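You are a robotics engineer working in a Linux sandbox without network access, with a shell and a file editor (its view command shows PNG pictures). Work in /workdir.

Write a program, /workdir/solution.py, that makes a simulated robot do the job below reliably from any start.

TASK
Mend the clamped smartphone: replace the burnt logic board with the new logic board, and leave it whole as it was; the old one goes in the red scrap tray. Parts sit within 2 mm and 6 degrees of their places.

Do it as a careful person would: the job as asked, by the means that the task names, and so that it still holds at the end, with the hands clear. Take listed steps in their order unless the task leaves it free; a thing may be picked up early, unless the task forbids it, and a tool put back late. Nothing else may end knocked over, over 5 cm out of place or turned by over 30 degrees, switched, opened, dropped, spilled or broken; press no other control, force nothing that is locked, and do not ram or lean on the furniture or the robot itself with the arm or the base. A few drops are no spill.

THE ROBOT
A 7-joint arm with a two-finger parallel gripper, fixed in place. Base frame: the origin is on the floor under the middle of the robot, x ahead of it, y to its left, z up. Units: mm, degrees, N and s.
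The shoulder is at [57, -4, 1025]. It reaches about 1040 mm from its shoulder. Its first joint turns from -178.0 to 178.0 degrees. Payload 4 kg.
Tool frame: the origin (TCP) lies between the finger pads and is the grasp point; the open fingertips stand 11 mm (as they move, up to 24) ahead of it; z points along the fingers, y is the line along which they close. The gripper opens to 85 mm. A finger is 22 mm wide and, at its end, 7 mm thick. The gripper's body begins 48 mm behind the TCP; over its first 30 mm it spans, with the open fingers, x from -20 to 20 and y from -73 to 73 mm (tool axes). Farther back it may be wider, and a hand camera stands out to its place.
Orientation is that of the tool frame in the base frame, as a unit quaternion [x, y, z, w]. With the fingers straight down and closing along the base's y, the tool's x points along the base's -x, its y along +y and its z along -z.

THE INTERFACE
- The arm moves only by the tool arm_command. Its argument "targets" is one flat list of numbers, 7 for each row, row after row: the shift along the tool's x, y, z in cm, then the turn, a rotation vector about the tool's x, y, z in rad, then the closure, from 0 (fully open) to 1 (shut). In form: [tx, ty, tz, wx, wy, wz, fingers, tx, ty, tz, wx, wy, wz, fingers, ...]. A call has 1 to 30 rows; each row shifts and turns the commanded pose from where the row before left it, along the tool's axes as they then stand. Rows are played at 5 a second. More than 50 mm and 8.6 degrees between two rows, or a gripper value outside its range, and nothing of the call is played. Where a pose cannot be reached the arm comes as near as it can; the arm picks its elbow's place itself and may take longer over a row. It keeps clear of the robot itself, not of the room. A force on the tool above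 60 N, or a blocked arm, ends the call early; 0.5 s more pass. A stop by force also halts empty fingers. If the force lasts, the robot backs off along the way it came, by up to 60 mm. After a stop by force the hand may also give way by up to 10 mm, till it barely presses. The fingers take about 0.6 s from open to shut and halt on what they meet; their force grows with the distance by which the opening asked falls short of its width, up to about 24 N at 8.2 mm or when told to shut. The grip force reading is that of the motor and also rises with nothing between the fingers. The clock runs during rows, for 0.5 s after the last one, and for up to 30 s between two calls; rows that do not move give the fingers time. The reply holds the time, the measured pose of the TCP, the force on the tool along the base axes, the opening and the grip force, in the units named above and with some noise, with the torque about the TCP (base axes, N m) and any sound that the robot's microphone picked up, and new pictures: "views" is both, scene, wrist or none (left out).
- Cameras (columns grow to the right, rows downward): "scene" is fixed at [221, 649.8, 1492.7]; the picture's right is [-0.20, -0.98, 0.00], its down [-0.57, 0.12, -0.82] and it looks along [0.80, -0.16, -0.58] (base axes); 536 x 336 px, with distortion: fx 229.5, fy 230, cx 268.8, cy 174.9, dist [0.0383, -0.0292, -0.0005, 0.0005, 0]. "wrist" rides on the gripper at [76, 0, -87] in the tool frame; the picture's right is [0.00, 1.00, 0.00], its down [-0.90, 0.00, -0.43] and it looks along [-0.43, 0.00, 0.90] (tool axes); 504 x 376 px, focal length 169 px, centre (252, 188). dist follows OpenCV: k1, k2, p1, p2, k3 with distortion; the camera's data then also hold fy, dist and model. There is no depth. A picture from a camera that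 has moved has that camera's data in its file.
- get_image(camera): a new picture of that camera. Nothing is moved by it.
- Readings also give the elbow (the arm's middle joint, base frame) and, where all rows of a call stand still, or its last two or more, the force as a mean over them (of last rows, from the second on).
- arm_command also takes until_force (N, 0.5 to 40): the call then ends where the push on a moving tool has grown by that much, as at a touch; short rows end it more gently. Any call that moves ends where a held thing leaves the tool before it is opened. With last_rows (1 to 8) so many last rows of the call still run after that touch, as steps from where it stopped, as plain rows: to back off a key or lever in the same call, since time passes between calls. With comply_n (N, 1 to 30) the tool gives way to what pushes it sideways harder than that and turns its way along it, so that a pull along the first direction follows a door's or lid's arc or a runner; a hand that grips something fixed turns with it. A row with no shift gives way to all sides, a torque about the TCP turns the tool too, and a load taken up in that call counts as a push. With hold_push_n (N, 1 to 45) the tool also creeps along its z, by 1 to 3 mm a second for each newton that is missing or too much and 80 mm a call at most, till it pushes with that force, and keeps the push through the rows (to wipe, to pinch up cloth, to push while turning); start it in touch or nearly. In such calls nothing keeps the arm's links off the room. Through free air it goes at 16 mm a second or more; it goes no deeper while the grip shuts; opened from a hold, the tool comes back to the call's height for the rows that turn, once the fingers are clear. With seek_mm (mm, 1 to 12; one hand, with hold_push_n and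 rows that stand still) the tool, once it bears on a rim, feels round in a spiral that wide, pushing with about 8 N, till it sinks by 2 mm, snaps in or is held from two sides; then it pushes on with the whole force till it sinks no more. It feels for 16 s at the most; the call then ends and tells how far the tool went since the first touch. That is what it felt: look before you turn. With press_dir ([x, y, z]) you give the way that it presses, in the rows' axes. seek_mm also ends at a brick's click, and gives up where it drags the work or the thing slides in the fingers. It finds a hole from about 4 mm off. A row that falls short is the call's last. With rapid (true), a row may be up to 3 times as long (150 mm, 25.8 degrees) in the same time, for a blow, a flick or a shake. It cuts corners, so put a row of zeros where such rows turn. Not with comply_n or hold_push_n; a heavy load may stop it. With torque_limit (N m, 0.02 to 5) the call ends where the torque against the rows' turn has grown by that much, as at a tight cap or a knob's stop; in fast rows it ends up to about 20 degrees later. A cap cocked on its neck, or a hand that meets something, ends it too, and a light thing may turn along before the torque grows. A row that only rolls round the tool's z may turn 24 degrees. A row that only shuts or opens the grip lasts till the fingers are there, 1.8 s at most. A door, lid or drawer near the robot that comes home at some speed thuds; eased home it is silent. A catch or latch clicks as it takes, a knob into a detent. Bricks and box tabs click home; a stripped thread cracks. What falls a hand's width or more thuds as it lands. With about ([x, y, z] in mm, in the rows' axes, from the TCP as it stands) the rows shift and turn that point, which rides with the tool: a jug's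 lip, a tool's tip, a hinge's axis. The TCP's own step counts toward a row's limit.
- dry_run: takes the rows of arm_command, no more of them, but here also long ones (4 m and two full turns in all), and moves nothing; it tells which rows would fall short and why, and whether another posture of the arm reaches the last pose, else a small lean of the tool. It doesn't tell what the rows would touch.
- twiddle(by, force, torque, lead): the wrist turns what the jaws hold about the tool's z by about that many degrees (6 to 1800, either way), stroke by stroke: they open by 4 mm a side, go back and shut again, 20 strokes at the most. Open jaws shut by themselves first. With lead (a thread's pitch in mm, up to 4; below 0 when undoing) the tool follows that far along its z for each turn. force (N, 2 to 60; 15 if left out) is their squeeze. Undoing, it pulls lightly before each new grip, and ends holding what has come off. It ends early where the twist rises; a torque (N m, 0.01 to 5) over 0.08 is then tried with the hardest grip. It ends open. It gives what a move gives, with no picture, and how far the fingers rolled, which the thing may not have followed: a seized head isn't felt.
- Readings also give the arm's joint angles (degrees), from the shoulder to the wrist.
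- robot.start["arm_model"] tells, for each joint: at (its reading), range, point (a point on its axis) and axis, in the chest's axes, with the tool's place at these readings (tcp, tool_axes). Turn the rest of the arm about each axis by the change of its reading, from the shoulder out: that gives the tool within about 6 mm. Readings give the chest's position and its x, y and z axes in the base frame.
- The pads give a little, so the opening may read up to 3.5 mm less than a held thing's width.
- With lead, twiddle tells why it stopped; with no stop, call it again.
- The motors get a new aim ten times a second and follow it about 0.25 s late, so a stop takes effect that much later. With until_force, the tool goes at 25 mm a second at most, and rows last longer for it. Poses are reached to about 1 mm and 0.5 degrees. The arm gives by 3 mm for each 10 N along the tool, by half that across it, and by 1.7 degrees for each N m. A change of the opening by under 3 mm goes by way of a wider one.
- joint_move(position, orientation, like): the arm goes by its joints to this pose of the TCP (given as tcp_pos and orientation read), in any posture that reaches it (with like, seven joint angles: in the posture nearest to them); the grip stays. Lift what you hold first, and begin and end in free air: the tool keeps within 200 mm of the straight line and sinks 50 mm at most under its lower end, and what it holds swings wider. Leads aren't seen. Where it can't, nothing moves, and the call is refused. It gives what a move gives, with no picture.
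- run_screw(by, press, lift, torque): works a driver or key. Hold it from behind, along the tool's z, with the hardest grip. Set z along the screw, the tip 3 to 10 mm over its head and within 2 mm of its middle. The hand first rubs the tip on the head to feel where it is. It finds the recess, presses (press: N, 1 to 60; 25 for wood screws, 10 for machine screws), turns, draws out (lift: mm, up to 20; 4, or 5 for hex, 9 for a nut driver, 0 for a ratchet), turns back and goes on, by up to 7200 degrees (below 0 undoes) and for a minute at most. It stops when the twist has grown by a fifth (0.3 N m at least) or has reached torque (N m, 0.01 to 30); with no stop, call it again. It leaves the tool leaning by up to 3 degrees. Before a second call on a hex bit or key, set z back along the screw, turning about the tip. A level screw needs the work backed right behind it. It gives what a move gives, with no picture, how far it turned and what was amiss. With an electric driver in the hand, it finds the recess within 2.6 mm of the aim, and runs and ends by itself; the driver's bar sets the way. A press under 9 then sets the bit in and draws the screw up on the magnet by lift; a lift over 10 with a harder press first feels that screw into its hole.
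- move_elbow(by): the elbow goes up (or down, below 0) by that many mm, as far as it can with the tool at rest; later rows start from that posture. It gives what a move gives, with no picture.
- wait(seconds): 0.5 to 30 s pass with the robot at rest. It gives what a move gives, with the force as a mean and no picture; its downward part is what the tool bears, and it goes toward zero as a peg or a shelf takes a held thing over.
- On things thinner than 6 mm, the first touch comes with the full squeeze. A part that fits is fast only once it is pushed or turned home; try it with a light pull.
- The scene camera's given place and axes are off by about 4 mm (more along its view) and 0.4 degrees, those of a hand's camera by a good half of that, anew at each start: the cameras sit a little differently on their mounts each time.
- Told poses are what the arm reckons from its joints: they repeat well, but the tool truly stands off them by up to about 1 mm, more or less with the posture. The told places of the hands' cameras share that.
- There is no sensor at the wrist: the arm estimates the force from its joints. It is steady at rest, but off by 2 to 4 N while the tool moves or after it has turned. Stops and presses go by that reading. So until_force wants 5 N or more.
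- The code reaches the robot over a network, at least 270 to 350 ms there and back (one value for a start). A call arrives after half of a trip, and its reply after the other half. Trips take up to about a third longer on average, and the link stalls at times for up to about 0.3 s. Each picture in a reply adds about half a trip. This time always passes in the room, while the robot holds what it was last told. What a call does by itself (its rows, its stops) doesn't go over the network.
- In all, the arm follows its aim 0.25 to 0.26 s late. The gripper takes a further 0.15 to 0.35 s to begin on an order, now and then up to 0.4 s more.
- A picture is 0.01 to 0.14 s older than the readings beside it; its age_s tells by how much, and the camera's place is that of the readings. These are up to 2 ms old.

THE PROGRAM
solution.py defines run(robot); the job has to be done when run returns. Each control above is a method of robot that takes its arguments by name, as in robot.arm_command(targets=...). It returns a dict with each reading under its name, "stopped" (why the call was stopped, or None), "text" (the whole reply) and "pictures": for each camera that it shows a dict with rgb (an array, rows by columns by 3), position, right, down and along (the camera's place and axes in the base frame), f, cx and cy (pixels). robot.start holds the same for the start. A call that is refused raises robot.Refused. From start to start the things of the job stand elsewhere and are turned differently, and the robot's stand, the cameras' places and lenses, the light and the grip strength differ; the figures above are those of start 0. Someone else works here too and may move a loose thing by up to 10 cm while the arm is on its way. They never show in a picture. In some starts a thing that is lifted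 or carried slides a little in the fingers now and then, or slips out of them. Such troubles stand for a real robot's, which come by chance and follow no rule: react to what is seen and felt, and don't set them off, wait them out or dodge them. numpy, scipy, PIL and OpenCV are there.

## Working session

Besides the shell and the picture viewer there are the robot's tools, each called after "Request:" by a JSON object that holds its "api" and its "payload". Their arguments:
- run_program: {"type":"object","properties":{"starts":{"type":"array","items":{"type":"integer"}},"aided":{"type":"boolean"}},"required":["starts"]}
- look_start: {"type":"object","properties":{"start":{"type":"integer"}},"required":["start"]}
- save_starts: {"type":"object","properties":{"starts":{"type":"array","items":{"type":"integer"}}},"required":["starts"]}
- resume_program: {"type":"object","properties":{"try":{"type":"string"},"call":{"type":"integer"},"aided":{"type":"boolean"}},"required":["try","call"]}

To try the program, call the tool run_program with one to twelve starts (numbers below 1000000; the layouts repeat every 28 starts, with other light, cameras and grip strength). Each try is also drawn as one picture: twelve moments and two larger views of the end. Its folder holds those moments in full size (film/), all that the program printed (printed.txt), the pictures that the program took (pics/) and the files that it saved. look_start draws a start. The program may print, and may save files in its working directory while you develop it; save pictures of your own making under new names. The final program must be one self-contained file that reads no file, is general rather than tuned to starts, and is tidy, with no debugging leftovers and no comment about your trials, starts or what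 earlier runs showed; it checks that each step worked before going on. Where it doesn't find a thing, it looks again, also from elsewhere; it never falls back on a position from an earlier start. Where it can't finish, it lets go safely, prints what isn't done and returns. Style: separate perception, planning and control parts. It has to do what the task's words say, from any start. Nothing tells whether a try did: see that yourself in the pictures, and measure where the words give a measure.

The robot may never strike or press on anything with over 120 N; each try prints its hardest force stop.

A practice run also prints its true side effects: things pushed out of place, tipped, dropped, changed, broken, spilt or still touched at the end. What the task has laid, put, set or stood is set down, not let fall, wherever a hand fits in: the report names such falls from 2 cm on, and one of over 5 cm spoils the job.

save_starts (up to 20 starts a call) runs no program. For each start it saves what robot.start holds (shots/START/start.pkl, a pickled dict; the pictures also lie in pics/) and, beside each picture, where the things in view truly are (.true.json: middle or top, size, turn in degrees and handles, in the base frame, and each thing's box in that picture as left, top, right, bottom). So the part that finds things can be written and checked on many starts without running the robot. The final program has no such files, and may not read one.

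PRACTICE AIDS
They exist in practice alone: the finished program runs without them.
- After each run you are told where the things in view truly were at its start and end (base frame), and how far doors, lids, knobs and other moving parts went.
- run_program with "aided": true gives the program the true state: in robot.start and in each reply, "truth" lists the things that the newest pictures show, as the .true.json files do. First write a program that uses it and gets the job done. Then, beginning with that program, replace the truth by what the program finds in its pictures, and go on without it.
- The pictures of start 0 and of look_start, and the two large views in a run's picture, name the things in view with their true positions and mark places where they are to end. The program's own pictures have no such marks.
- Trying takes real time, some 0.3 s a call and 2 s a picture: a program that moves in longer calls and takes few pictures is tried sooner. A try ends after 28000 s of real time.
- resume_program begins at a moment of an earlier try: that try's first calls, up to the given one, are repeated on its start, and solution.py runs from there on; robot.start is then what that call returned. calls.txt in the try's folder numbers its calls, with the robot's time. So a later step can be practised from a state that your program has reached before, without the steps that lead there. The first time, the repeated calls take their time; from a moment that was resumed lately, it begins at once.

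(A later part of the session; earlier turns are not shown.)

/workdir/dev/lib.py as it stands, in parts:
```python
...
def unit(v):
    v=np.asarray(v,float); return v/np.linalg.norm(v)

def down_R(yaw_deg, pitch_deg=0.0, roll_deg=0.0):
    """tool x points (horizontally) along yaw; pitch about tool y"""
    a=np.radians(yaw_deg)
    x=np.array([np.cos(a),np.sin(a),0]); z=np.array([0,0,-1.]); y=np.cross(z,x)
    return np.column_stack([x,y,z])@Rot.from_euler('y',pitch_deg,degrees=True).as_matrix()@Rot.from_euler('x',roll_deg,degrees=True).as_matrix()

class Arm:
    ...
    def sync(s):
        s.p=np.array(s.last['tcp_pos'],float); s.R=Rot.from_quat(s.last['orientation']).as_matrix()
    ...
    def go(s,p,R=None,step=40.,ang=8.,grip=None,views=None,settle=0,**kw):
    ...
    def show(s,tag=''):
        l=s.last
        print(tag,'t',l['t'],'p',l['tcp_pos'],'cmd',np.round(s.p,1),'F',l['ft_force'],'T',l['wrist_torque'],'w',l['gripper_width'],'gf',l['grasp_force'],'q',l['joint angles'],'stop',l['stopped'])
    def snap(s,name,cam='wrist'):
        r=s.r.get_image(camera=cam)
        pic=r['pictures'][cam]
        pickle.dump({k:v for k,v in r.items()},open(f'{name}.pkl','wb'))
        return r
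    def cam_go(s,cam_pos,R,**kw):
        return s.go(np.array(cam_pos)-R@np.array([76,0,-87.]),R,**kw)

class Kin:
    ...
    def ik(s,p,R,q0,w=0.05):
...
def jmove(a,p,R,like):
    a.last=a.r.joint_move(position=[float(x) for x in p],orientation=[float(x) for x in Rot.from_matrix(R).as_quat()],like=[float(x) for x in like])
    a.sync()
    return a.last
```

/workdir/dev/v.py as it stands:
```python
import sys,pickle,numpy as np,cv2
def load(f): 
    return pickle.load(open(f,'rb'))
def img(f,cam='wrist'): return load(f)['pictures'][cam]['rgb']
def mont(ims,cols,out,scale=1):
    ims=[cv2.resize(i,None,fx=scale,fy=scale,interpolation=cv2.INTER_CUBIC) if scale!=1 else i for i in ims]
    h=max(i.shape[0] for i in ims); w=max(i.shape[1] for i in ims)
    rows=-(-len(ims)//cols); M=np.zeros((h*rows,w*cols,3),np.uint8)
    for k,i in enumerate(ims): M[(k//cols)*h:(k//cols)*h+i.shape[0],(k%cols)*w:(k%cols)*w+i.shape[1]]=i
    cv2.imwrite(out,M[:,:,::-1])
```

View /tmp/a.png

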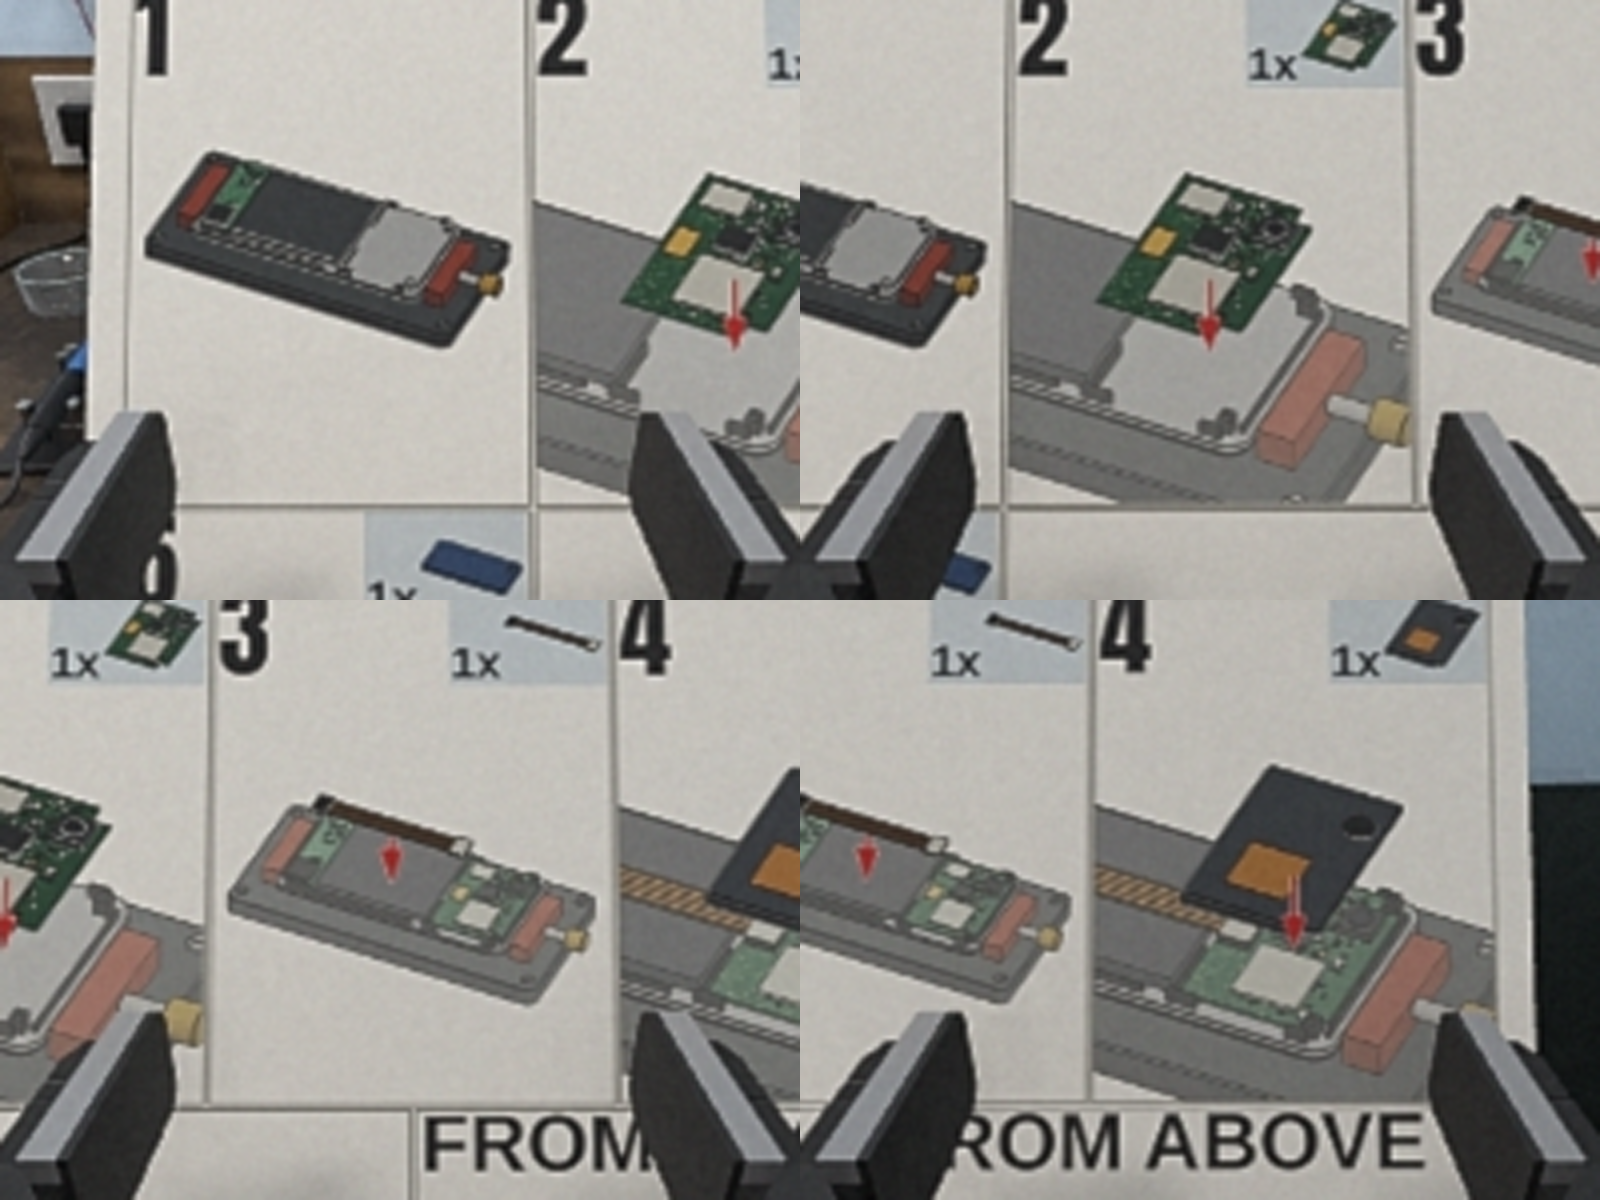

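View /tmp/b.png

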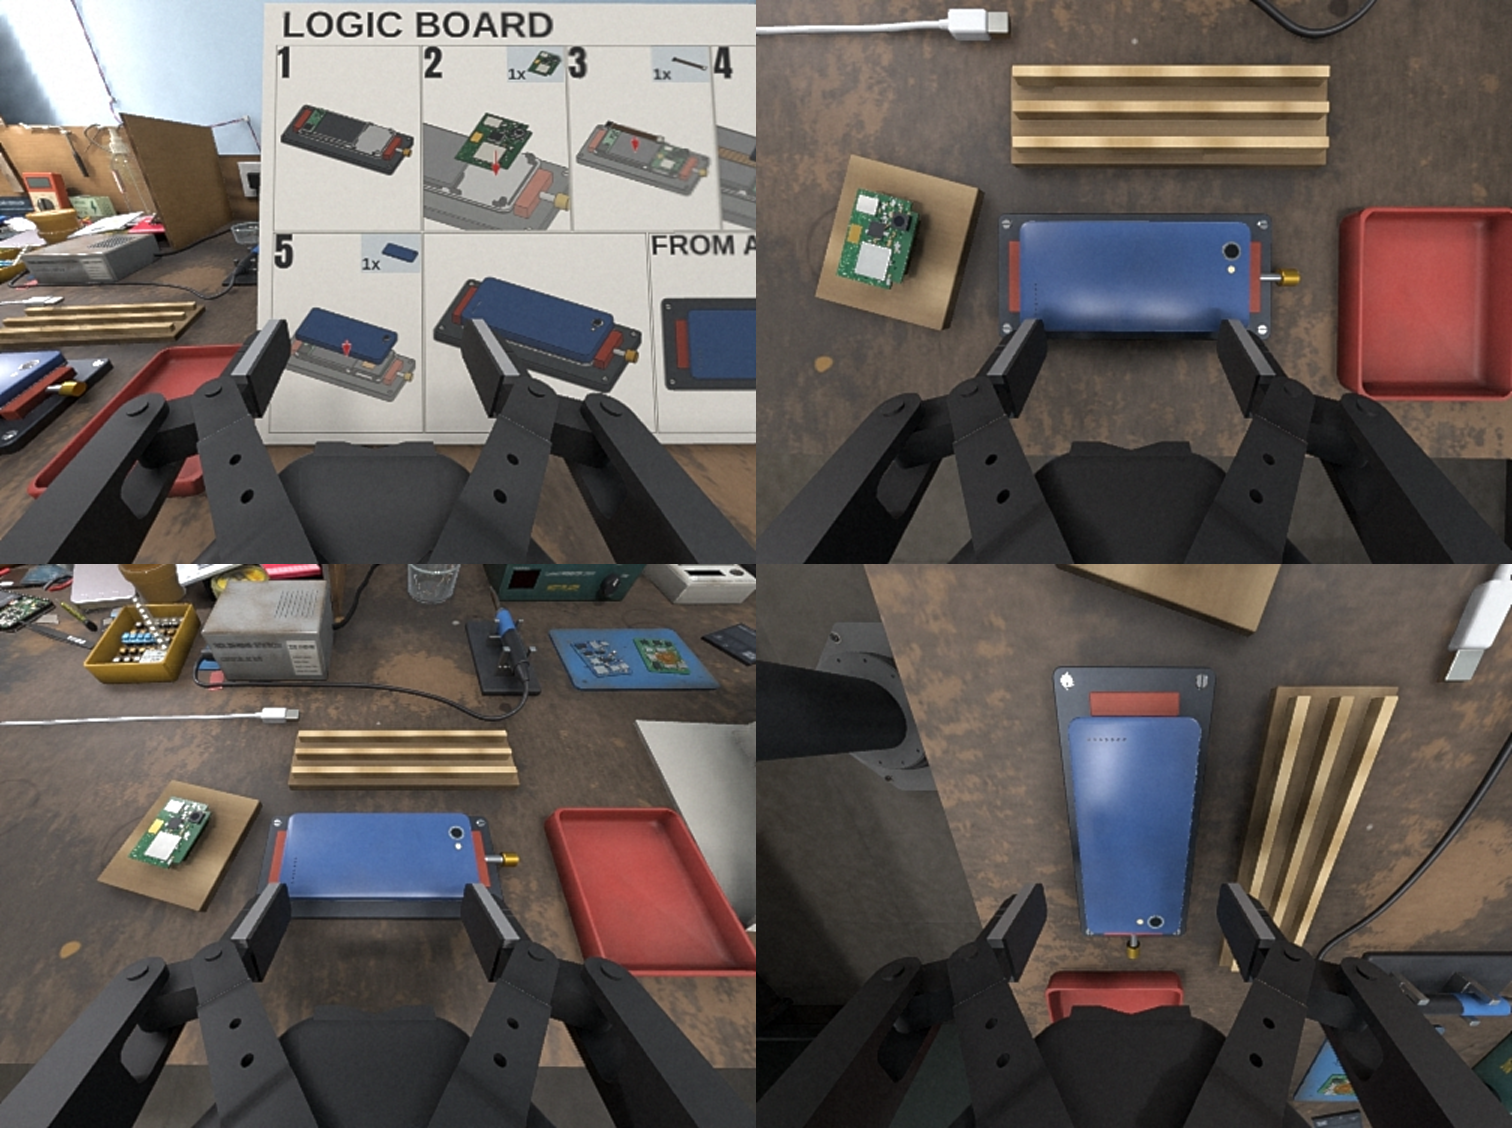

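```bash
cd /workdir; cat >> dev/lib.py <<'EOF'

U=unit([1,-1,0]); V=unit([1,1,0]); Z=np.array([0,0,1.])
def clo(w): return float(np.clip(1-w/85.,0,1))
def grip(a,c,n=4):
    a.grip=c
    a.last=a.r.arm_command(targets=[0,0,0,0,0,0,c]*n); return a.last
def truth(r,names=None):
    for t in r['truth']:
        if names is None or any(n in t['name'] for n in names): print('   ',{k:v for k,v in t.items() if k!='box'})
def extra(a):
    print('    ',[l for l in a.last['text'].split('\n') if not any(l.startswith(k) for k in ('t:','tcp_pos','orient','ft_force','wrist_t','gripper_w','grasp_f','joint','elbow','chest'))])
PARTS=['shell','logic','cover','flex','cable','plate','phone','frame','shield','batt','clamp']
EOF
cat > dev/e3.py <<'EOF'
def run(robot):
    a=Arm(robot); k=Kin(robot.start)
    P=np.array([551.4,438.6,0])
    W=lambda u,v,z: P+U*u+V*v+Z*z
    R=down_R(135)
    p=W(0,-80,860)
    q,e=k.ik(p,R,np.array([40,50,0,60,0,70,90]))
    jmove(a,p,R,q); a.show()
    R2=down_R(45)
    a.go(W(0,-80,800),R2)
    for w in [85,58,36,10,0]:
        grip(a,clo(w)); a.show(f'w{w}')
        a.go(W(0,-80,765),step=2,until_force=6); a.show('touch'); extra(a)
        a.last=robot.wait(seconds=0.5); a.show('rest'); extra(a); a.sync()
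        a.go(W(0,-80,795))
    a.go(W(0,-80,840)); grip(a,clo(72))
    a.go(W(0,0,840),R); a.show()
    a.go(W(0,0,801),step=10,settle=1); a.show('at shell'); a.snap('g0')
    grip(a,1.0); a.show('gripped'); extra(a); a.snap('g1')
    for i in range(10):
        a.go(a.p+Z*1.5,settle=2); a.show('pull'); extra(a)
    a.go(a.p+Z*30); a.show(); r=a.snap('g2'); truth(r,PARTS)
    a.go(W(-150,-80,840)); a.show()
    a.go(W(-150,-80,770),step=3,until_force=6); a.show('down'); extra(a)
    grip(a,clo(72)); a.sync(); a.go(a.p+Z*70); a.show()
    a.cam_go(W(0,0,930),down_R(45,25),settle=1); r=a.snap('i0'); truth(r)
    a.cam_go(W(30,0,912),down_R(45,25),settle=1); r=a.snap('i1'); a.show()
    a.cam_go(W(0,-100,910),down_R(45,50),settle=1); r=a.snap('i2'); a.show()
EOF
cat dev/lib.py dev/e3.py > solution.py
```

```text
(no output)
```

Request:
{"api": "run_program", "payload": {"starts": [0], "aided": true}}

```text
start 0: the program ran to its end; ended at 92 s after 51 calls; force stops 0; side effects: none; picture: runs/006_start0/film.png
truly, at the start (base frame, mm): new logic board middle [463.0, 555.0, 779.0], turned -60.0 degrees; back shell middle [551.0, 439.0, 784.0], turned -45.0 degrees; red scrap tray top [662.0, 306.0, 764.0], turned -45.0 degrees
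truly, at the end (base frame, mm): new logic board middle [463.0, 555.0, 779.0], turned -60.0 degrees; ribbon connector middle [544.0, 446.0, 784.0], turned -45.0 degrees; board guard middle [579.0, 411.0, 784.0], turned -45.0 degrees; back shell middle [388.0, 487.0, 764.0], turned -45.0 degrees; burnt logic board middle [579.0, 411.0, 782.0], turned -45.0 degrees; red scrap tray top [662.0, 306.0, 764.0], turned -45.0 degrees; small block rest middle [463.0, 555.0, 768.0], turned -60.0 degrees; ribbed rest middle [634.0, 493.0, 768.0], turned -45.0 degrees; red scrap tray middle [662.0, 306.0, 769.0], turned -45.0 degrees; data cable USB plug middle [590.0, 617.0, 764.0], turned -45.0 degrees; soldering iron cord middle [664.0, 596.0, 765.0]; sim tray middle [578.0, 714.0, 761.0], turned -124.0 degrees; soldering iron middle [831.0, 528.0, 785.0], turned 45.0 degrees; iron rest middle [824.0, 520.0, 776.0], turned -45.0 degrees; soldering station middle [652.0, 707.0, 783.0], turned -45.0 degrees; soldering station dial middle [613.0, 743.0, 780.0], turned to 0.0 degrees (shut 0.0, open 140.0)
truly, parts that move: soldering station dial turns from 0 (shut) to 140 (open) degrees: 0 at the start, 0 to 0 on the way, 0 at the end
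lt': 0, 'foot_top_z': [782.0, 785.0]}
    {'name': 'board guard', 'centre': [579.0, 411.0, 784.0], 'size': [36.0, 51.0, 4.0], 'yaw': -45.0, 'tilt': 0, 'foot_top_z': [782.0, 786.0]}
    {'name': 'back shell', 'centre': [388.0, 487.0, 764.0], 'size': [122.0, 58.0, 9.0], 'yaw': -45.0, 'tilt': 0, 'foot_top_z': [760.0, 769.0]}
    {'name': 'burnt logic board', 'centre': [579.0, 411.0, 782.0], 'size': [36.0, 51.0, 5.0], 'yaw': -45.0, 'tilt': 0, 'foot_top_z': [779.0, 785.0]}
    {'name': 'red scrap tray', 'top': [662.0, 306.0, 764.0], 'size': [84.0, 104.0], 'yaw': -45.0}
    {'name': 'ribbed rest', 'centre': [634.0, 493.0, 768.0], 'size': [190.0, 58.0, 16.0], 'yaw': -45.0, 'tilt': 0, 'foot_top_z': [760.0, 776.0]}
    {'name': 'small block rest', 'centre': [463.0, 555.0, 768.0], 'size': [80.0, 90.0, 16.0], 'yaw': -60.0, 'tilt': 0, 'foot_top_z': [760.0, 776.0]}
    {'name': 'red scrap tray', 'centre': [662.0, 306.0, 769.0], 'size': [90.0, 110.0, 18.0], 'yaw': -45.0, 'tilt': 0, 'foot_top_z': [760.0, 778.0]}
    {'name': 'data cable USB plug', 'centre': [590.0, 617.0, 764.0], 'size': [42.0, 14.0, 8.0], 'yaw': -45.0, 'tilt': 0, 'foot_top_z': [760.0, 768.0]}
    {'name': 'soldering iron cord', 'centre': [664.0, 596.0, 765.0], 'corners': [[575.0, 734.0, 773.0], [559.0, 721.0, 764.0], [752.0, 454.0, 772.0], [768.0, 464.0, 785.0]], 'top_z': 785.0}
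    {'name': 'soldering iron', 'centre': [831.0, 528.0, 785.0], 'size': [180.0, 14.0, 14.0], 'yaw': 45.0, 'tilt': 0, 'foot_top_z': [778.0, 792.0]}
    {'name': 'sim tray', 'centre': [578.0, 714.0, 761.0], 'size': [30.0, 14.0, 1.0], 'yaw': -124.0, 'tilt': 0, 'foot_top_z': [760.0, 761.0]}
    {'name': 'soldering station', 'centre': [652.0, 707.0, 783.0], 'size': [127.0, 100.0, 46.0], 'yaw': -45.0, 'tilt': 0, 'foot_top_z': [760.0, 806.0]}
    {'name': 'iron rest', 'centre': [824.0, 520.0, 776.0], 'size': [60.0, 130.0, 32.0], 'yaw': -45.0, 'tilt': 0, 'foot_top_z': [760.0, 792.0]}
    {'name': 'soldering station dial', 'centre': [613.0, 743.0, 780.0], 'handles': [[612.0, 744.0, 780.0]], 'moves': 'turns', 'axis': [0.71, -0.71, 0.0], 'pivot': [618.0, 738.0, 780.0], 'now': 0.0, 'shut_open': [0.0, 140.0]}
 t 88.1 p [549.3, 393.5, 801.1] cmd [549.9 394.7 801. ] F [-0.2, -0.3, 0.3] T [-0.28, 0.3, -0.16] w 72.0 gf 0.0 q [42.6, 44.9, 8.6, 95.7, -31.1, 17.0, 34.8] stop None
 t 90.9 p [493.0, 380.1, 796.3] cmd [493.3 380.5 795.9] F [1.0, -0.9, -1.5] T [-0.11, 0.19, 0.03] w 72.0 gf 0.1 q [18.1, 52.5, -28.3, 126.3, -10.9, -45.5, 29.8] stop None
```

```bash
cd /workdir; grep -v "'name'" runs/006_start0/printed.txt | sed 's/ q \[.*\] stop/ stop/' | cut -c1-230; grep "ribbon" runs/006_start0/printed.txt | head -1; python3 - <<'EOF'
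exec(open('dev/v.py').read())
d='runs/006_start0/'
mont([img(d+f'{n}.pkl')[90:290,120:400] for n in ['i0','i1','i2','g1']],2,'/tmp/b.png',2.8)
EOF
```

```text
 t 4.3 p [494.7, 382.0, 860.0] cmd [494.7 382.  860. ] F [1.1, 0.3, 0.7] T [0.02, 0.31, 0.03] w 85.3 gf 0.1 stop None
w85 t 9.2 p [494.7, 382.1, 799.7] cmd [494.8 382.  800. ] F [0.9, 0.7, 4.6] T [-0.08, 0.38, -0.05] w 85.3 gf 0.1 stop None
STOPPED stopped in row 18: the force on the tool changed by as much as was asked; the commanded pose now lies on the row's line, as far along as the tool got
touch t 13.7 p [494.9, 382.1, 771.8] cmd [494.9 382.1 771.8] F [0.8, -0.1, 0.3] T [-0.09, 0.02, -0.12] w 85.3 gf 0.8 stop stopped in row 18: the force on the tool changed by as much as was asked; the commanded pose now lies on the
     ["stopped in row 18: the force on the tool changed by as much as was asked; the commanded pose now lies on the row's line, as far along as the tool got"]
rest t 15.0 p [495.0, 382.1, 771.8] cmd [494.9 382.1 771.8] F [0.9, 0.3, 0.5] T [-0.14, 0.02, -0.1] w 85.3 gf 0.0 stop None
     ['mean force: [0.87, 0.16, 0.51]']
w58 t 18.3 p [494.5, 381.5, 794.9] cmd [494.8 382.  795. ] F [0.3, 0.2, -1.4] T [-0.1, 0.05, -0.11] w 58.0 gf 0.0 stop None
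STOPPED stopped in row 10: the force on the tool changed by as much as was asked; the commanded pose now lies on the row's line, as far along as the tool got
touch t 21.2 p [494.8, 381.7, 780.3] cmd [494.8 381.7 780.3] F [-0.5, -2.0, 1.3] T [0.4, -0.13, 0.13] w 58.3 gf 0.3 stop stopped in row 10: the force on the tool changed by as much as was asked; the commanded pose now lies on the 
     ["stopped in row 10: the force on the tool changed by as much as was asked; the commanded pose now lies on the row's line, as far along as the tool got"]
rest t 22.6 p [494.8, 381.8, 780.3] cmd [494.8 381.7 780.3] F [-0.6, -1.6, 0.8] T [0.37, -0.17, 0.12] w 58.3 gf 0.3 stop None
     ['mean force: [-0.54, -1.76, 0.95]']
w36 t 25.7 p [494.8, 382.3, 795.0] cmd [494.8 382.  795. ] F [-0.1, -1.6, -1.5] T [0.4, -0.1, -0.05] w 36.0 gf 0.0 stop None
STOPPED stopped in row 8: the force on the tool changed by as much as was asked; the commanded pose now lies on the row's line, as far along as the tool got
touch t 28.1 p [494.3, 381.9, 783.9] cmd [494.3 381.9 783.9] F [0.1, 0.1, 1.8] T [-0.08, 0.14, 0.13] w 36.4 gf 0.1 stop stopped in row 8: the force on the tool changed by as much as was asked; the commanded pose now lies on the ro
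     ["stopped in row 8: the force on the tool changed by as much as was asked; the commanded pose now lies on the row's line, as far along as the tool got"]
rest t 29.5 p [494.4, 381.9, 783.9] cmd [494.3 381.9 783.9] F [0.4, 0.5, 1.6] T [-0.12, 0.14, 0.13] w 36.0 gf 0.1 stop None
     ['mean force: [0.39, 0.3, 1.63]']
w10 t 32.6 p [495.0, 382.5, 795.3] cmd [494.8 382.  795. ] F [0.1, 1.4, 0.9] T [-0.33, 0.11, 0.09] w 10.1 gf 0.2 stop None
STOPPED stopped in row 7: the force on the tool changed by as much as was asked; the commanded pose now lies on the row's line, as far along as the tool got
touch t 34.9 p [495.1, 381.9, 785.2] cmd [495.1 381.9 785.2] F [-0.4, -1.7, 2.3] T [0.22, -0.13, 0.05] w 10.4 gf 0.0 stop stopped in row 7: the force on the tool changed by as much as was asked; the commanded pose now lies on the 
     ["stopped in row 7: the force on the tool changed by as much as was asked; the commanded pose now lies on the row's line, as far along as the tool got"]
rest t 36.2 p [495.2, 381.9, 785.2] cmd [495.1 381.9 785.2] F [0.2, -1.5, 2.3] T [0.21, -0.06, 0.07] w 10.4 gf 0.0 stop None
     ['mean force: [0.16, -1.65, 2.3]']
w0 t 39.2 p [495.0, 381.8, 795.2] cmd [494.8 382.  795. ] F [0.2, -0.7, -0.4] T [0.16, 0.01, -0.06] w 0.0 gf 18.1 stop None
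STOPPED stopped in row 7: the force on the tool changed by as much as was asked; the commanded pose now lies on the row's line, as far along as the tool got
touch t 41.4 p [494.9, 381.7, 784.7] cmd [494.9 381.7 784.7] F [-0.4, -0.2, 3.9] T [0.0, -0.08, 0.17] w 0.0 gf 18.0 stop stopped in row 7: the force on the tool changed by as much as was asked; the commanded pose now lies on the r
     ["stopped in row 7: the force on the tool changed by as much as was asked; the commanded pose now lies on the row's line, as far along as the tool got"]
rest t 42.8 p [495.0, 381.7, 784.7] cmd [494.9 381.7 784.7] F [-0.1, -0.2, 3.5] T [0.0, -0.05, 0.17] w 0.0 gf 18.0 stop None
     ['mean force: [-0.22, -0.16, 3.49]']
 t 50.8 p [550.9, 439.2, 840.1] cmd [551.4 438.6 840. ] F [-2.4, -1.1, -0.6] T [0.16, -0.38, 0.24] w 72.0 gf 0.1 stop None
at shell t 52.6 p [550.6, 439.7, 800.5] cmd [551.4 438.6 801. ] F [0.7, 1.0, 1.3] T [-0.14, 0.02, 0.28] w 72.0 gf 0.0 stop None
gripped t 55.4 p [550.9, 439.6, 801.1] cmd [551.4 438.6 801. ] F [-0.5, 0.3, -0.7] T [-0.07, -0.16, 0.25] w 58.0 gf 23.7 stop None
     ['mean force: [-0.44, 0.42, -0.16]']
pull t 57.4 p [550.9, 439.6, 801.1] cmd [551.4 438.6 802.5] F [0.0, 1.0, -3.0] T [-0.09, -0.16, 0.25] w 58.0 gf 23.3 stop None
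     ['mean force: [0.08, 0.97, -2.73]']
pull t 58.9 p [551.0, 440.0, 804.3] cmd [551.4 438.6 804. ] F [1.1, 0.8, -1.9] T [-0.1, 0.0, 0.28] w 58.0 gf 23.4 stop None
     ['mean force: [0.13, 0.69, -2.18]', 'heard: pop']
pull t 60.3 p [550.8, 439.8, 805.3] cmd [551.4 438.6 805.5] F [-1.0, 0.5, -1.8] T [-0.01, -0.32, 0.21] w 58.0 gf 23.9 stop None
     ['mean force: [-0.56, 0.64, -1.77]']
pull t 61.8 p [550.9, 439.6, 807.3] cmd [551.4 438.6 807. ] F [0.0, 0.4, -2.6] T [0.06, -0.1, 0.2] w 58.0 gf 23.5 stop None
     ['mean force: [-0.35, -0.02, -2.58]']
pull t 63.2 p [550.8, 440.0, 808.2] cmd [551.4 438.6 808.5] F [-0.4, -0.6, -2.3] T [0.21, -0.12, 0.24] w 58.0 gf 23.3 stop None
     ['mean force: [-0.33, -0.14, -2.35]']
pull t 64.7 p [550.8, 439.8, 810.1] cmd [551.4 438.6 810. ] F [-1.4, 0.3, -2.3] T [-0.01, -0.27, 0.19] w 58.0 gf 23.5 stop None
     ['mean force: [-1.32, -0.21, -1.99]']
pull t 66.2 p [550.6, 439.8, 811.0] cmd [551.4 438.6 811.5] F [-0.2, 0.6, -3.1] T [-0.02, -0.11, 0.22] w 58.0 gf 24.0 stop None
     ['mean force: [-0.36, 0.55, -2.69]']
pull t 67.6 p [550.5, 439.5, 813.0] cmd [551.4 438.6 813. ] F [0.2, 0.1, -3.4] T [0.09, -0.04, 0.23] w 58.0 gf 23.5 stop None
     ['mean force: [0.36, 0.11, -2.91]']
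pull t 69.1 p [550.3, 439.5, 813.7] cmd [551.4 438.6 814.5] F [0.4, 1.0, -3.7] T [-0.01, -0.02, 0.25] w 58.0 gf 23.4 stop None
     ['mean force: [0.52, 0.74, -3.7]']
pull t 70.5 p [550.3, 439.4, 816.0] cmd [551.4 438.6 816. ] F [0.0, -0.4, -1.7] T [0.17, -0.09, 0.22] w 58.0 gf 23.4 stop None
     ['mean force: [0.78, -0.01, -2.03]']
 t 71.6 p [550.7, 439.4, 845.2] cmd [551.4 438.6 846. ] F [-0.3, -1.0, -1.6] T [0.18, -0.16, 0.27] w 58.0 gf 23.8 stop None
 t 74.0 p [388.0, 487.7, 840.0] cmd [388.8 488.1 840. ] F [-0.5, 1.2, -0.3] T [0.04, -0.26, 0.18] w 58.0 gf 23.7 stop None
STOPPED stopped in row 23: the force on the tool changed by as much as was asked; the commanded pose now lies on the row's line, as far along as the tool got
down t 79.4 p [388.2, 488.1, 781.5] cmd [388.2 488.1 781.5] F [1.1, -0.3, 1.7] T [-0.09, 0.31, -0.18] w 58.0 gf 23.9 stop stopped in row 23: the force on the tool changed by as much as was asked; the commanded pose now lies on the
     ["stopped in row 23: the force on the tool changed by as much as was asked; the commanded pose now lies on the row's line, as far along as the tool got"]
 t 82.9 p [388.0, 488.1, 852.2] cmd [388.2 488.2 851.5] F [-0.4, -0.5, -0.9] T [-0.1, 0.08, -0.3] w 72.0 gf 0.0 stop None
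 t 88.1 p [549.3, 393.5, 801.1] cmd [549.9 394.7 801. ] F [-0.2, -0.3, 0.3] T [-0.28, 0.3, -0.16] w 72.0 gf 0.0 stop None
 t 90.9 p [493.0, 380.1, 796.3] cmd [493.3 380.5 795.9] F [1.0, -0.9, -1.5] T [-0.11, 0.19, 0.03] w 72.0 gf 0.1 stop None
    {'name': 'ribbon connector', 'centre': [544.0, 446.0, 784.0], 'size': [82.0, 12.0, 3.0], 'yaw': -45.0, 'tilt': 0, 'foot_top_z': [782.0, 785.0]}
```

View /tmp/b.png

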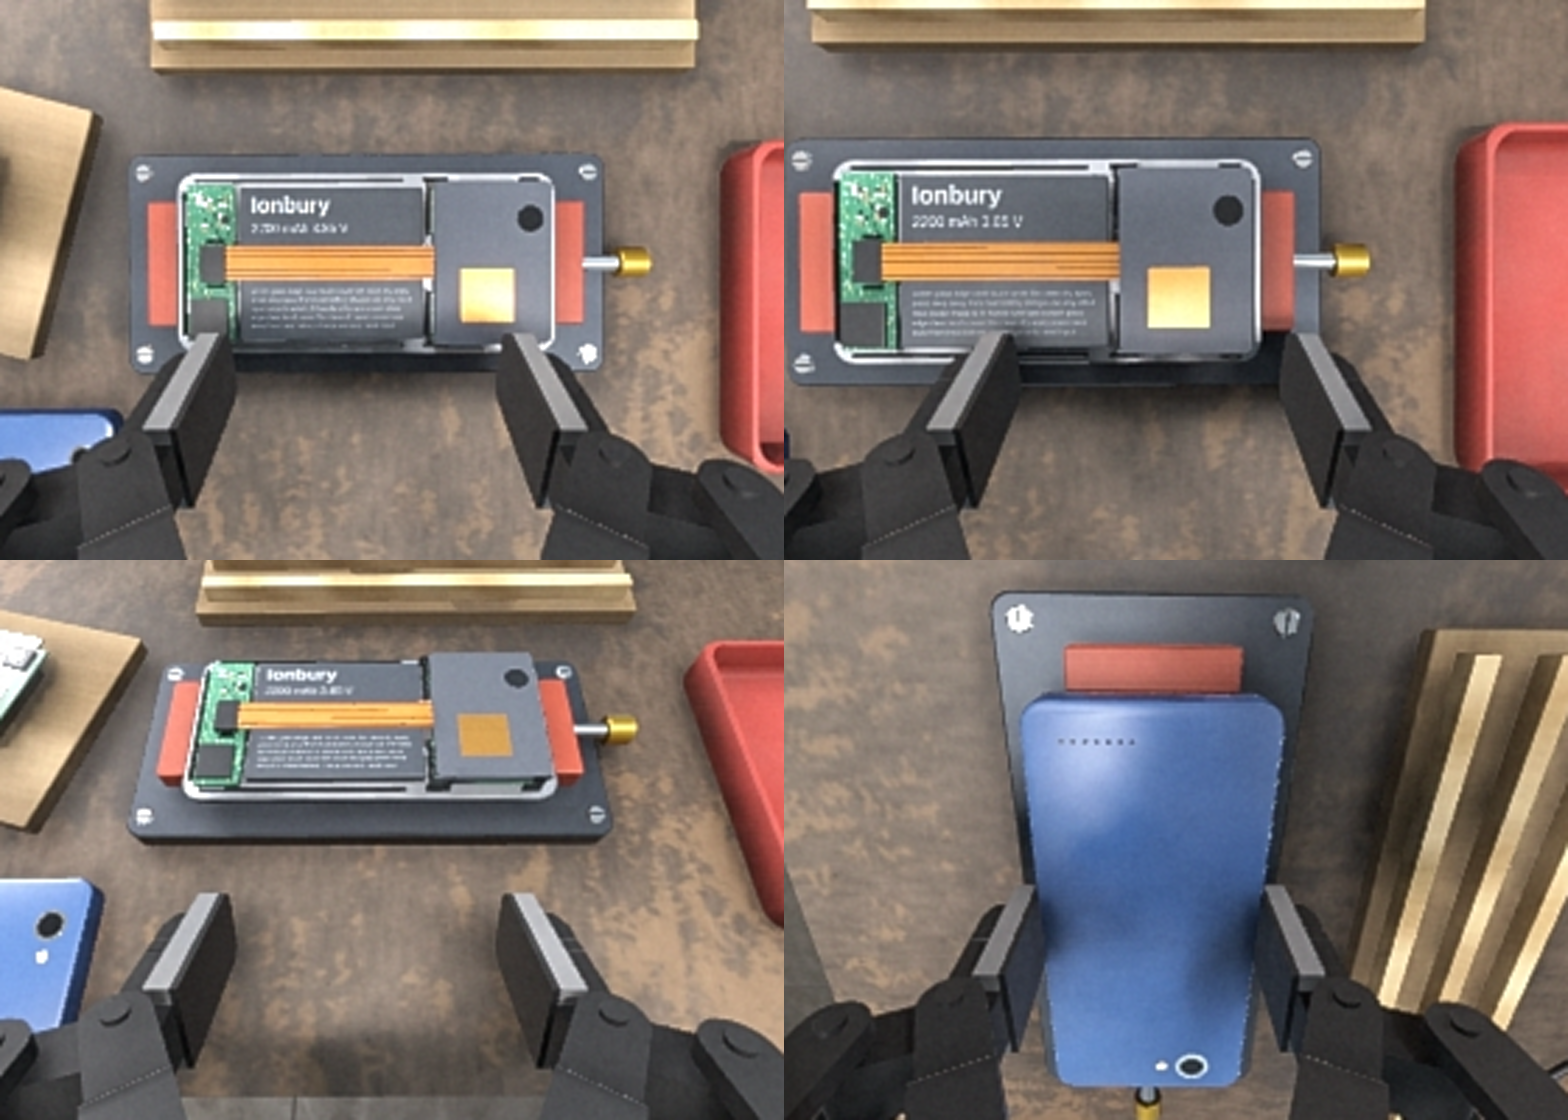

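```bash
cd /workdir; tail -4 runs/006_start0/calls.txt; cat >> dev/lib.py <<'EOF'
def fine(a,p,R=None,tol=0.25,n=4,verbose=True):
    """go, then correct by the measured pose"""
    p=np.array(p,float); R=a.R.copy() if R is None else R
    a.go(p,R,step=20)
    for i in range(n):
        e=p-np.array(a.last['tcp_pos']); Rm=Rot.from_quat(a.last['orientation']).as_matrix()
        er=Rot.from_matrix(R@Rm.T)
        if verbose: print('   fine',np.round(e,1),np.round(np.degrees(er.as_rotvec()),2))
        if np.linalg.norm(e)<tol and er.magnitude()<0.004: break
        a.go(a.p+e,er.as_matrix()@a.R)
def closeups(a,W,tag,u0=39):
    a.go(a.p*[1,1,0]+Z*860)
    for i,(yaw,du,dv) in enumerate([(45,0,-8),(-45,-10,0)]):
        R=down_R(yaw,-12)
        a.cam_go(W(u0+du,dv,920),R)
        a.cam_go(W(u0+du,dv,875),R,settle=1); a.show(); a.snap(f'{tag}{i}')
        a.go(a.p+Z*50)
    R=down_R(45,0); a.cam_go(W(u0,70,930),R);  a.cam_go(W(u0,50,895),R,settle=1); a.snap(f'{tag}2')
    R=down_R(45,62); a.go(a.p+Z*50); a.cam_go(W(u0,-125,930),R);  a.cam_go(W(u0,-125,875),R,settle=1); a.show(); a.snap(f'{tag}3')
    a.go(a.p+Z*50)
EOF
cat > dev/e4.py <<'EOF'
def run(robot):
    a=Arm(robot)
    P=np.array([551.4,438.6,0])
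    W=lambda u,v,z: P+U*u+V*v+Z*z
    R=down_R(135)
    grip(a,0)
    closeups(a,W,'a')
    a.go(W(39,0,840),R,grip=clo(62))
    fine(a,W(39,0,815),R)
    fine(a,W(39,0,783+21.6),R); a.show('at guard'); a.snap('g0')
    grip(a,1.0); a.show('gripped'); extra(a); a.snap('g1')
    for i in range(4):
        a.go(a.p+Z*1.5,settle=2); a.show('pull'); extra(a)
    a.go(a.p+Z*30); a.show(); r=a.snap('g2'); truth(r,['guard','ribbon','burnt'])
    a.go(W(-50,-80,840)); a.show()
    a.go(W(-50,-80,770),step=3,until_force=6); a.show('down'); extra(a)
    grip(a,clo(62)); a.sync(); a.go(a.p+Z*70,grip=clo(62)); grip(a,0); a.show()
    closeups(a,W,'b')
    a.cam_go(W(-30,-8,875),down_R(45,-12),settle=1); r=a.snap('b4'); truth(r,['guard','ribbon','burnt'])
EOF
cat dev/lib.py dev/e4.py > solution.py
```

```text
48 88.1 s arm_command
49 88.5 s get_image
50 90.9 s arm_command
51 91.2 s get_image
```

Request:
{"api": "resume_program", "payload": {"try": "runs/006_start0", "call": 51, "aided": true}}

```text
start 0: the program ran to its end; ended at 190 s after 62 calls; force stops 0; side effects: none; picture: runs/007_start0/film.png
truly, at the start (base frame, mm): new logic board middle [463.0, 555.0, 779.0], turned -60.0 degrees; back shell middle [551.0, 439.0, 784.0], turned -45.0 degrees; red scrap tray top [662.0, 306.0, 764.0], turned -45.0 degrees
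truly, at the end (base frame, mm): new logic board middle [463.0, 555.0, 779.0], turned -60.0 degrees; ribbon connector middle [544.0, 446.0, 784.0], turned -45.0 degrees; board guard middle [459.0, 418.0, 762.0], turned -45.0 degrees; back shell middle [388.0, 487.0, 764.0], turned -45.0 degrees; burnt logic board middle [579.0, 411.0, 782.0], turned -45.0 degrees; small block rest middle [463.0, 555.0, 768.0], turned -60.0 degrees; ribbed rest middle [634.0, 493.0, 768.0], turned -45.0 degrees; red scrap tray middle [662.0, 306.0, 769.0], turned -45.0 degrees; data cable USB plug middle [590.0, 617.0, 764.0], turned -45.0 degrees; soldering iron cord middle [664.0, 596.0, 765.0]; sim tray middle [578.0, 714.0, 761.0], turned -124.0 degrees; soldering station middle [652.0, 707.0, 783.0], turned -45.0 degrees; soldering iron middle [831.0, 528.0, 785.0], turned 45.0 degrees; soldering station dial middle [613.0, 743.0, 780.0], turned to 0.0 degrees (shut 0.0, open 140.0); iron rest middle [824.0, 520.0, 776.0], turned -45.0 degrees; connector strip middle [525.0, 779.0, 766.0], turned -42.0 degrees
truly, parts that move: soldering station dial turns from 0 (shut) to 140 (open) degrees: 0 at the start, 0 to 0 on the way, 0 at the end
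d [579.9 411.  839.4] F [-0.9, -0.7, -2.3] T [0.02, -0.1, -0.07] w 50.8 gf 23.5 q [25.1, 65.0, -42.3, 46.5, 38.2, 78.8, 80.5] stop None
    {'name': 'ribbon connector', 'centre': [544.0, 446.0, 784.0], 'size': [82.0, 12.0, 3.0], 'yaw': -45.0, 'tilt': 0, 'foot_top_z': [782.0, 785.0]}
    {'name': 'board guard', 'centre': [579.0, 411.0, 820.0], 'size': [36.0, 51.0, 4.0], 'yaw': -45.0, 'tilt': 0, 'foot_top_z': [818.0, 822.0]}
    {'name': 'burnt logic board', 'centre': [579.0, 411.0, 782.0], 'size': [36.0, 51.0, 5.0], 'yaw': -45.0, 'tilt': 0, 'foot_top_z': [779.0, 785.0]}
 t 147.4 p [458.3, 417.0, 840.4] cmd [459.5 417.4 840. ] F [-0.2, -1.8, -0.7] T [0.19, 0.13, -0.08] w 50.8 gf 23.7 q [25.3, 54.9, -44.0, 73.0, 38.1, 66.6, 63.8] stop None
STOPPED stopped in row 22: the force on the tool changed by as much as was asked; the commanded pose now lies on the row's line, as far along as the tool got
down t 152.7 p [459.1, 417.8, 782.1] cmd [459.1 417.8 782.1] F [-1.4, 2.7, 2.1] T [-0.51, -0.34, 0.2] w 50.8 gf 23.9 q [26.1, 59.3, -41.3, 75.3, 40.5, 60.3, 62.1] stop stopped in row 22: the force on the tool changed by as much as was asked; the commanded pose now lies on the row's line, as far along as the tool got
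     ["stopped in row 22: the force on the tool changed by as much as was asked; the commanded pose now lies on the row's line, as far along as the tool got"]
 t 158.0 p [457.7, 418.2, 852.2] cmd [457.9 418.1 852. ] F [-0.6, 2.6, -1.0] T [-0.37, -0.15, -0.04] w 85.0 gf 0.0 q [25.5, 53.9, -43.7, 72.2, 36.8, 67.8, 64.6] stop None
 t 163.8 p [508.4, 339.6, 805.0] cmd [508.  340.  805.7] F [1.0, 1.7, 2.9] T [-0.29, 0.16, -0.03] w 85.0 gf 0.1 q [28.5, 58.4, -21.4, 61.7, 19.2, 75.1, -4.3] stop None
 t 170.3 p [506.9, 483.4, 805.3] cmd [506.5 483.5 805.7] F [1.3, 1.1, 3.4] T [-0.33, 0.23, -0.11] w 85.0 gf 0.1 q [38.2, 61.6, -8.9, 51.2, -4.5, 68.1, -85.8] stop None
 t 183.7 p [520.6, 351.8, 775.0] cmd [519.7 351.7 767.1] F [-3.7, -2.5, 14.6] T [-0.53, 0.15, -0.04] w 85.7 gf 1.5 q [28.8, 61.7, -2.0, 129.5, 13.2, -73.2, 4.8] stop None
    {'name': 'ribbon connector', 'centre': [544.0, 446.0, 784.0], 'size': [82.0, 12.0, 3.0], 'yaw': -45.0, 'tilt': 0, 'foot_top_z': [782.0, 785.0]}
    {'name': 'board guard', 'centre': [459.0, 418.0, 762.0], 'size': [36.0, 51.0, 4.0], 'yaw': -45.0, 'tilt': 0, 'foot_top_z': [760.0, 764.0]}
    {'name': 'burnt logic board', 'centre': [579.0, 411.0, 782.0], 'size': [36.0, 51.0, 5.0], 'yaw': -45.0, 'tilt': 0, 'foot_top_z': [779.0, 785.0]}
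```

```bash
cd /workdir; grep -v "'name'" runs/007_start0/printed.txt | sed 's/ q \[.*\] stop/ stop/' | cut -c1-170 | head -32; python3 - <<'EOF'
exec(open('dev/v.py').read())
d='runs/007_start0/'
mont([img(d+f'{n}.pkl')[0:200,130:380] for n in ['a0','a1','b0','b1']],2,'/tmp/a.png',3.1)
mont([img(d+f'{n}.pkl')[y:y+120,170:340] for n,y in [('a2',130),('a3',140),('b2',130),('b3',140),('g1',190),('g2',190)]],2,'/tmp/b.png',4)
EOF
```

```text
 t 99.3 p [507.7, 339.9, 805.8] cmd [508.  340.  805.7] F [0.5, -1.6, 2.1] T [0.17, 0.21, -0.14] w 85.3 gf 0.1 stop None
 t 105.8 p [506.0, 483.6, 805.8] cmd [506.5 483.5 805.7] F [1.7, -2.2, 0.9] T [0.13, 0.32, -0.14] w 85.3 gf 0.1 stop None
 t 118.9 p [518.8, 353.5, 774.0] cmd [519.7 351.7 767.1] F [-2.9, -0.5, 10.6] T [-0.13, 0.18, -0.15] w 86.0 gf 1.3 stop None
   fine [ 1.1 -0.1 -0.5] [0.49 0.29 0.18]
   fine [-0.3 -1.   0.3] [-0.41 -0.08 -0.48]
   fine [ 0.1  1.  -0.2] [ 0.17 -0.19  0.03]
   fine [ 0.4 -0.8  0. ] [0.39 0.34 0.13]
   fine [ 1.  -0.8 -0.5] [0.39 0.34 0.03]
   fine [ 0.2  0.6 -0.5] [-0.41 -0.08  0.03]
   fine [-0.3 -0.5  0.6] [ 0.17 -0.19  0.03]
   fine [ 0.1  0.6 -0.8] [0.39 0.34 0.13]
at guard t 135.2 p [579.3, 411.3, 804.3] cmd [579.9 411.  803.4] F [0.2, -0.6, -0.8] T [0.04, 0.22, -0.01] w 61.9 gf 0.1 stop None
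gripped t 137.8 p [579.2, 411.2, 804.5] cmd [579.9 411.  803.4] F [0.6, -1.1, -1.4] T [0.08, 0.34, -0.04] w 50.8 gf 24.3 stop None
     ['mean force: [0.12, -0.63, -1.34]']
pull t 139.8 p [579.1, 411.3, 804.6] cmd [579.9 411.  804.9] F [0.9, -0.8, -3.7] T [0.11, 0.34, -0.03] w 50.8 gf 24.1 stop None
     ['mean force: [1.12, -0.62, -3.12]']
pull t 141.2 p [579.1, 411.7, 807.3] cmd [579.9 411.  806.4] F [0.7, -1.2, -1.8] T [0.04, 0.23, -0.1] w 50.8 gf 24.0 stop None
     ['mean force: [0.42, -1.45, -1.35]', 'heard: pop']
pull t 142.7 p [579.2, 411.6, 809.2] cmd [579.9 411.  807.9] F [-1.2, -1.5, -1.8] T [0.1, -0.04, -0.1] w 50.8 gf 23.6 stop None
     ['mean force: [-1.02, -1.18, -1.99]']
pull t 144.2 p [579.3, 411.3, 810.3] cmd [579.9 411.  809.4] F [-0.3, -1.2, -1.5] T [0.03, 0.07, -0.07] w 50.8 gf 23.8 stop None
     ['mean force: [0.02, -1.25, -1.46]']
 t 145.2 p [579.1, 411.4, 839.8] cmd [579.9 411.  839.4] F [-0.9, -0.7, -2.3] T [0.02, -0.1, -0.07] w 50.8 gf 23.5 stop None
 t 147.4 p [458.3, 417.0, 840.4] cmd [459.5 417.4 840. ] F [-0.2, -1.8, -0.7] T [0.19, 0.13, -0.08] w 50.8 gf 23.7 stop None
STOPPED stopped in row 22: the force on the tool changed by as much as was asked; the commanded pose now lies on the row's line, as far along as the tool got
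down t 152.7 p [459.1, 417.8, 782.1] cmd [459.1 417.8 782.1] F [-1.4, 2.7, 2.1] T [-0.51, -0.34, 0.2] w 50.8 gf 23.9 stop stopped in row 22: the force on the tool changed
     ["stopped in row 22: the force on the tool changed by as much as was asked; the commanded pose now lies on the row's line, as far along as the tool got"]
 t 158.0 p [457.7, 418.2, 852.2] cmd [457.9 418.1 852. ] F [-0.6, 2.6, -1.0] T [-0.37, -0.15, -0.04] w 85.0 gf 0.0 stop None
 t 163.8 p [508.4, 339.6, 805.0] cmd [508.  340.  805.7] F [1.0, 1.7, 2.9] T [-0.29, 0.16, -0.03] w 85.0 gf 0.1 stop None
 t 170.3 p [506.9, 483.4, 805.3] cmd [506.5 483.5 805.7] F [1.3, 1.1, 3.4] T [-0.33, 0.23, -0.11] w 85.0 gf 0.1 stop None
 t 183.7 p [520.6, 351.8, 775.0] cmd [519.7 351.7 767.1] F [-3.7, -2.5, 14.6] T [-0.53, 0.15, -0.04] w 85.7 gf 1.5 stop None
```

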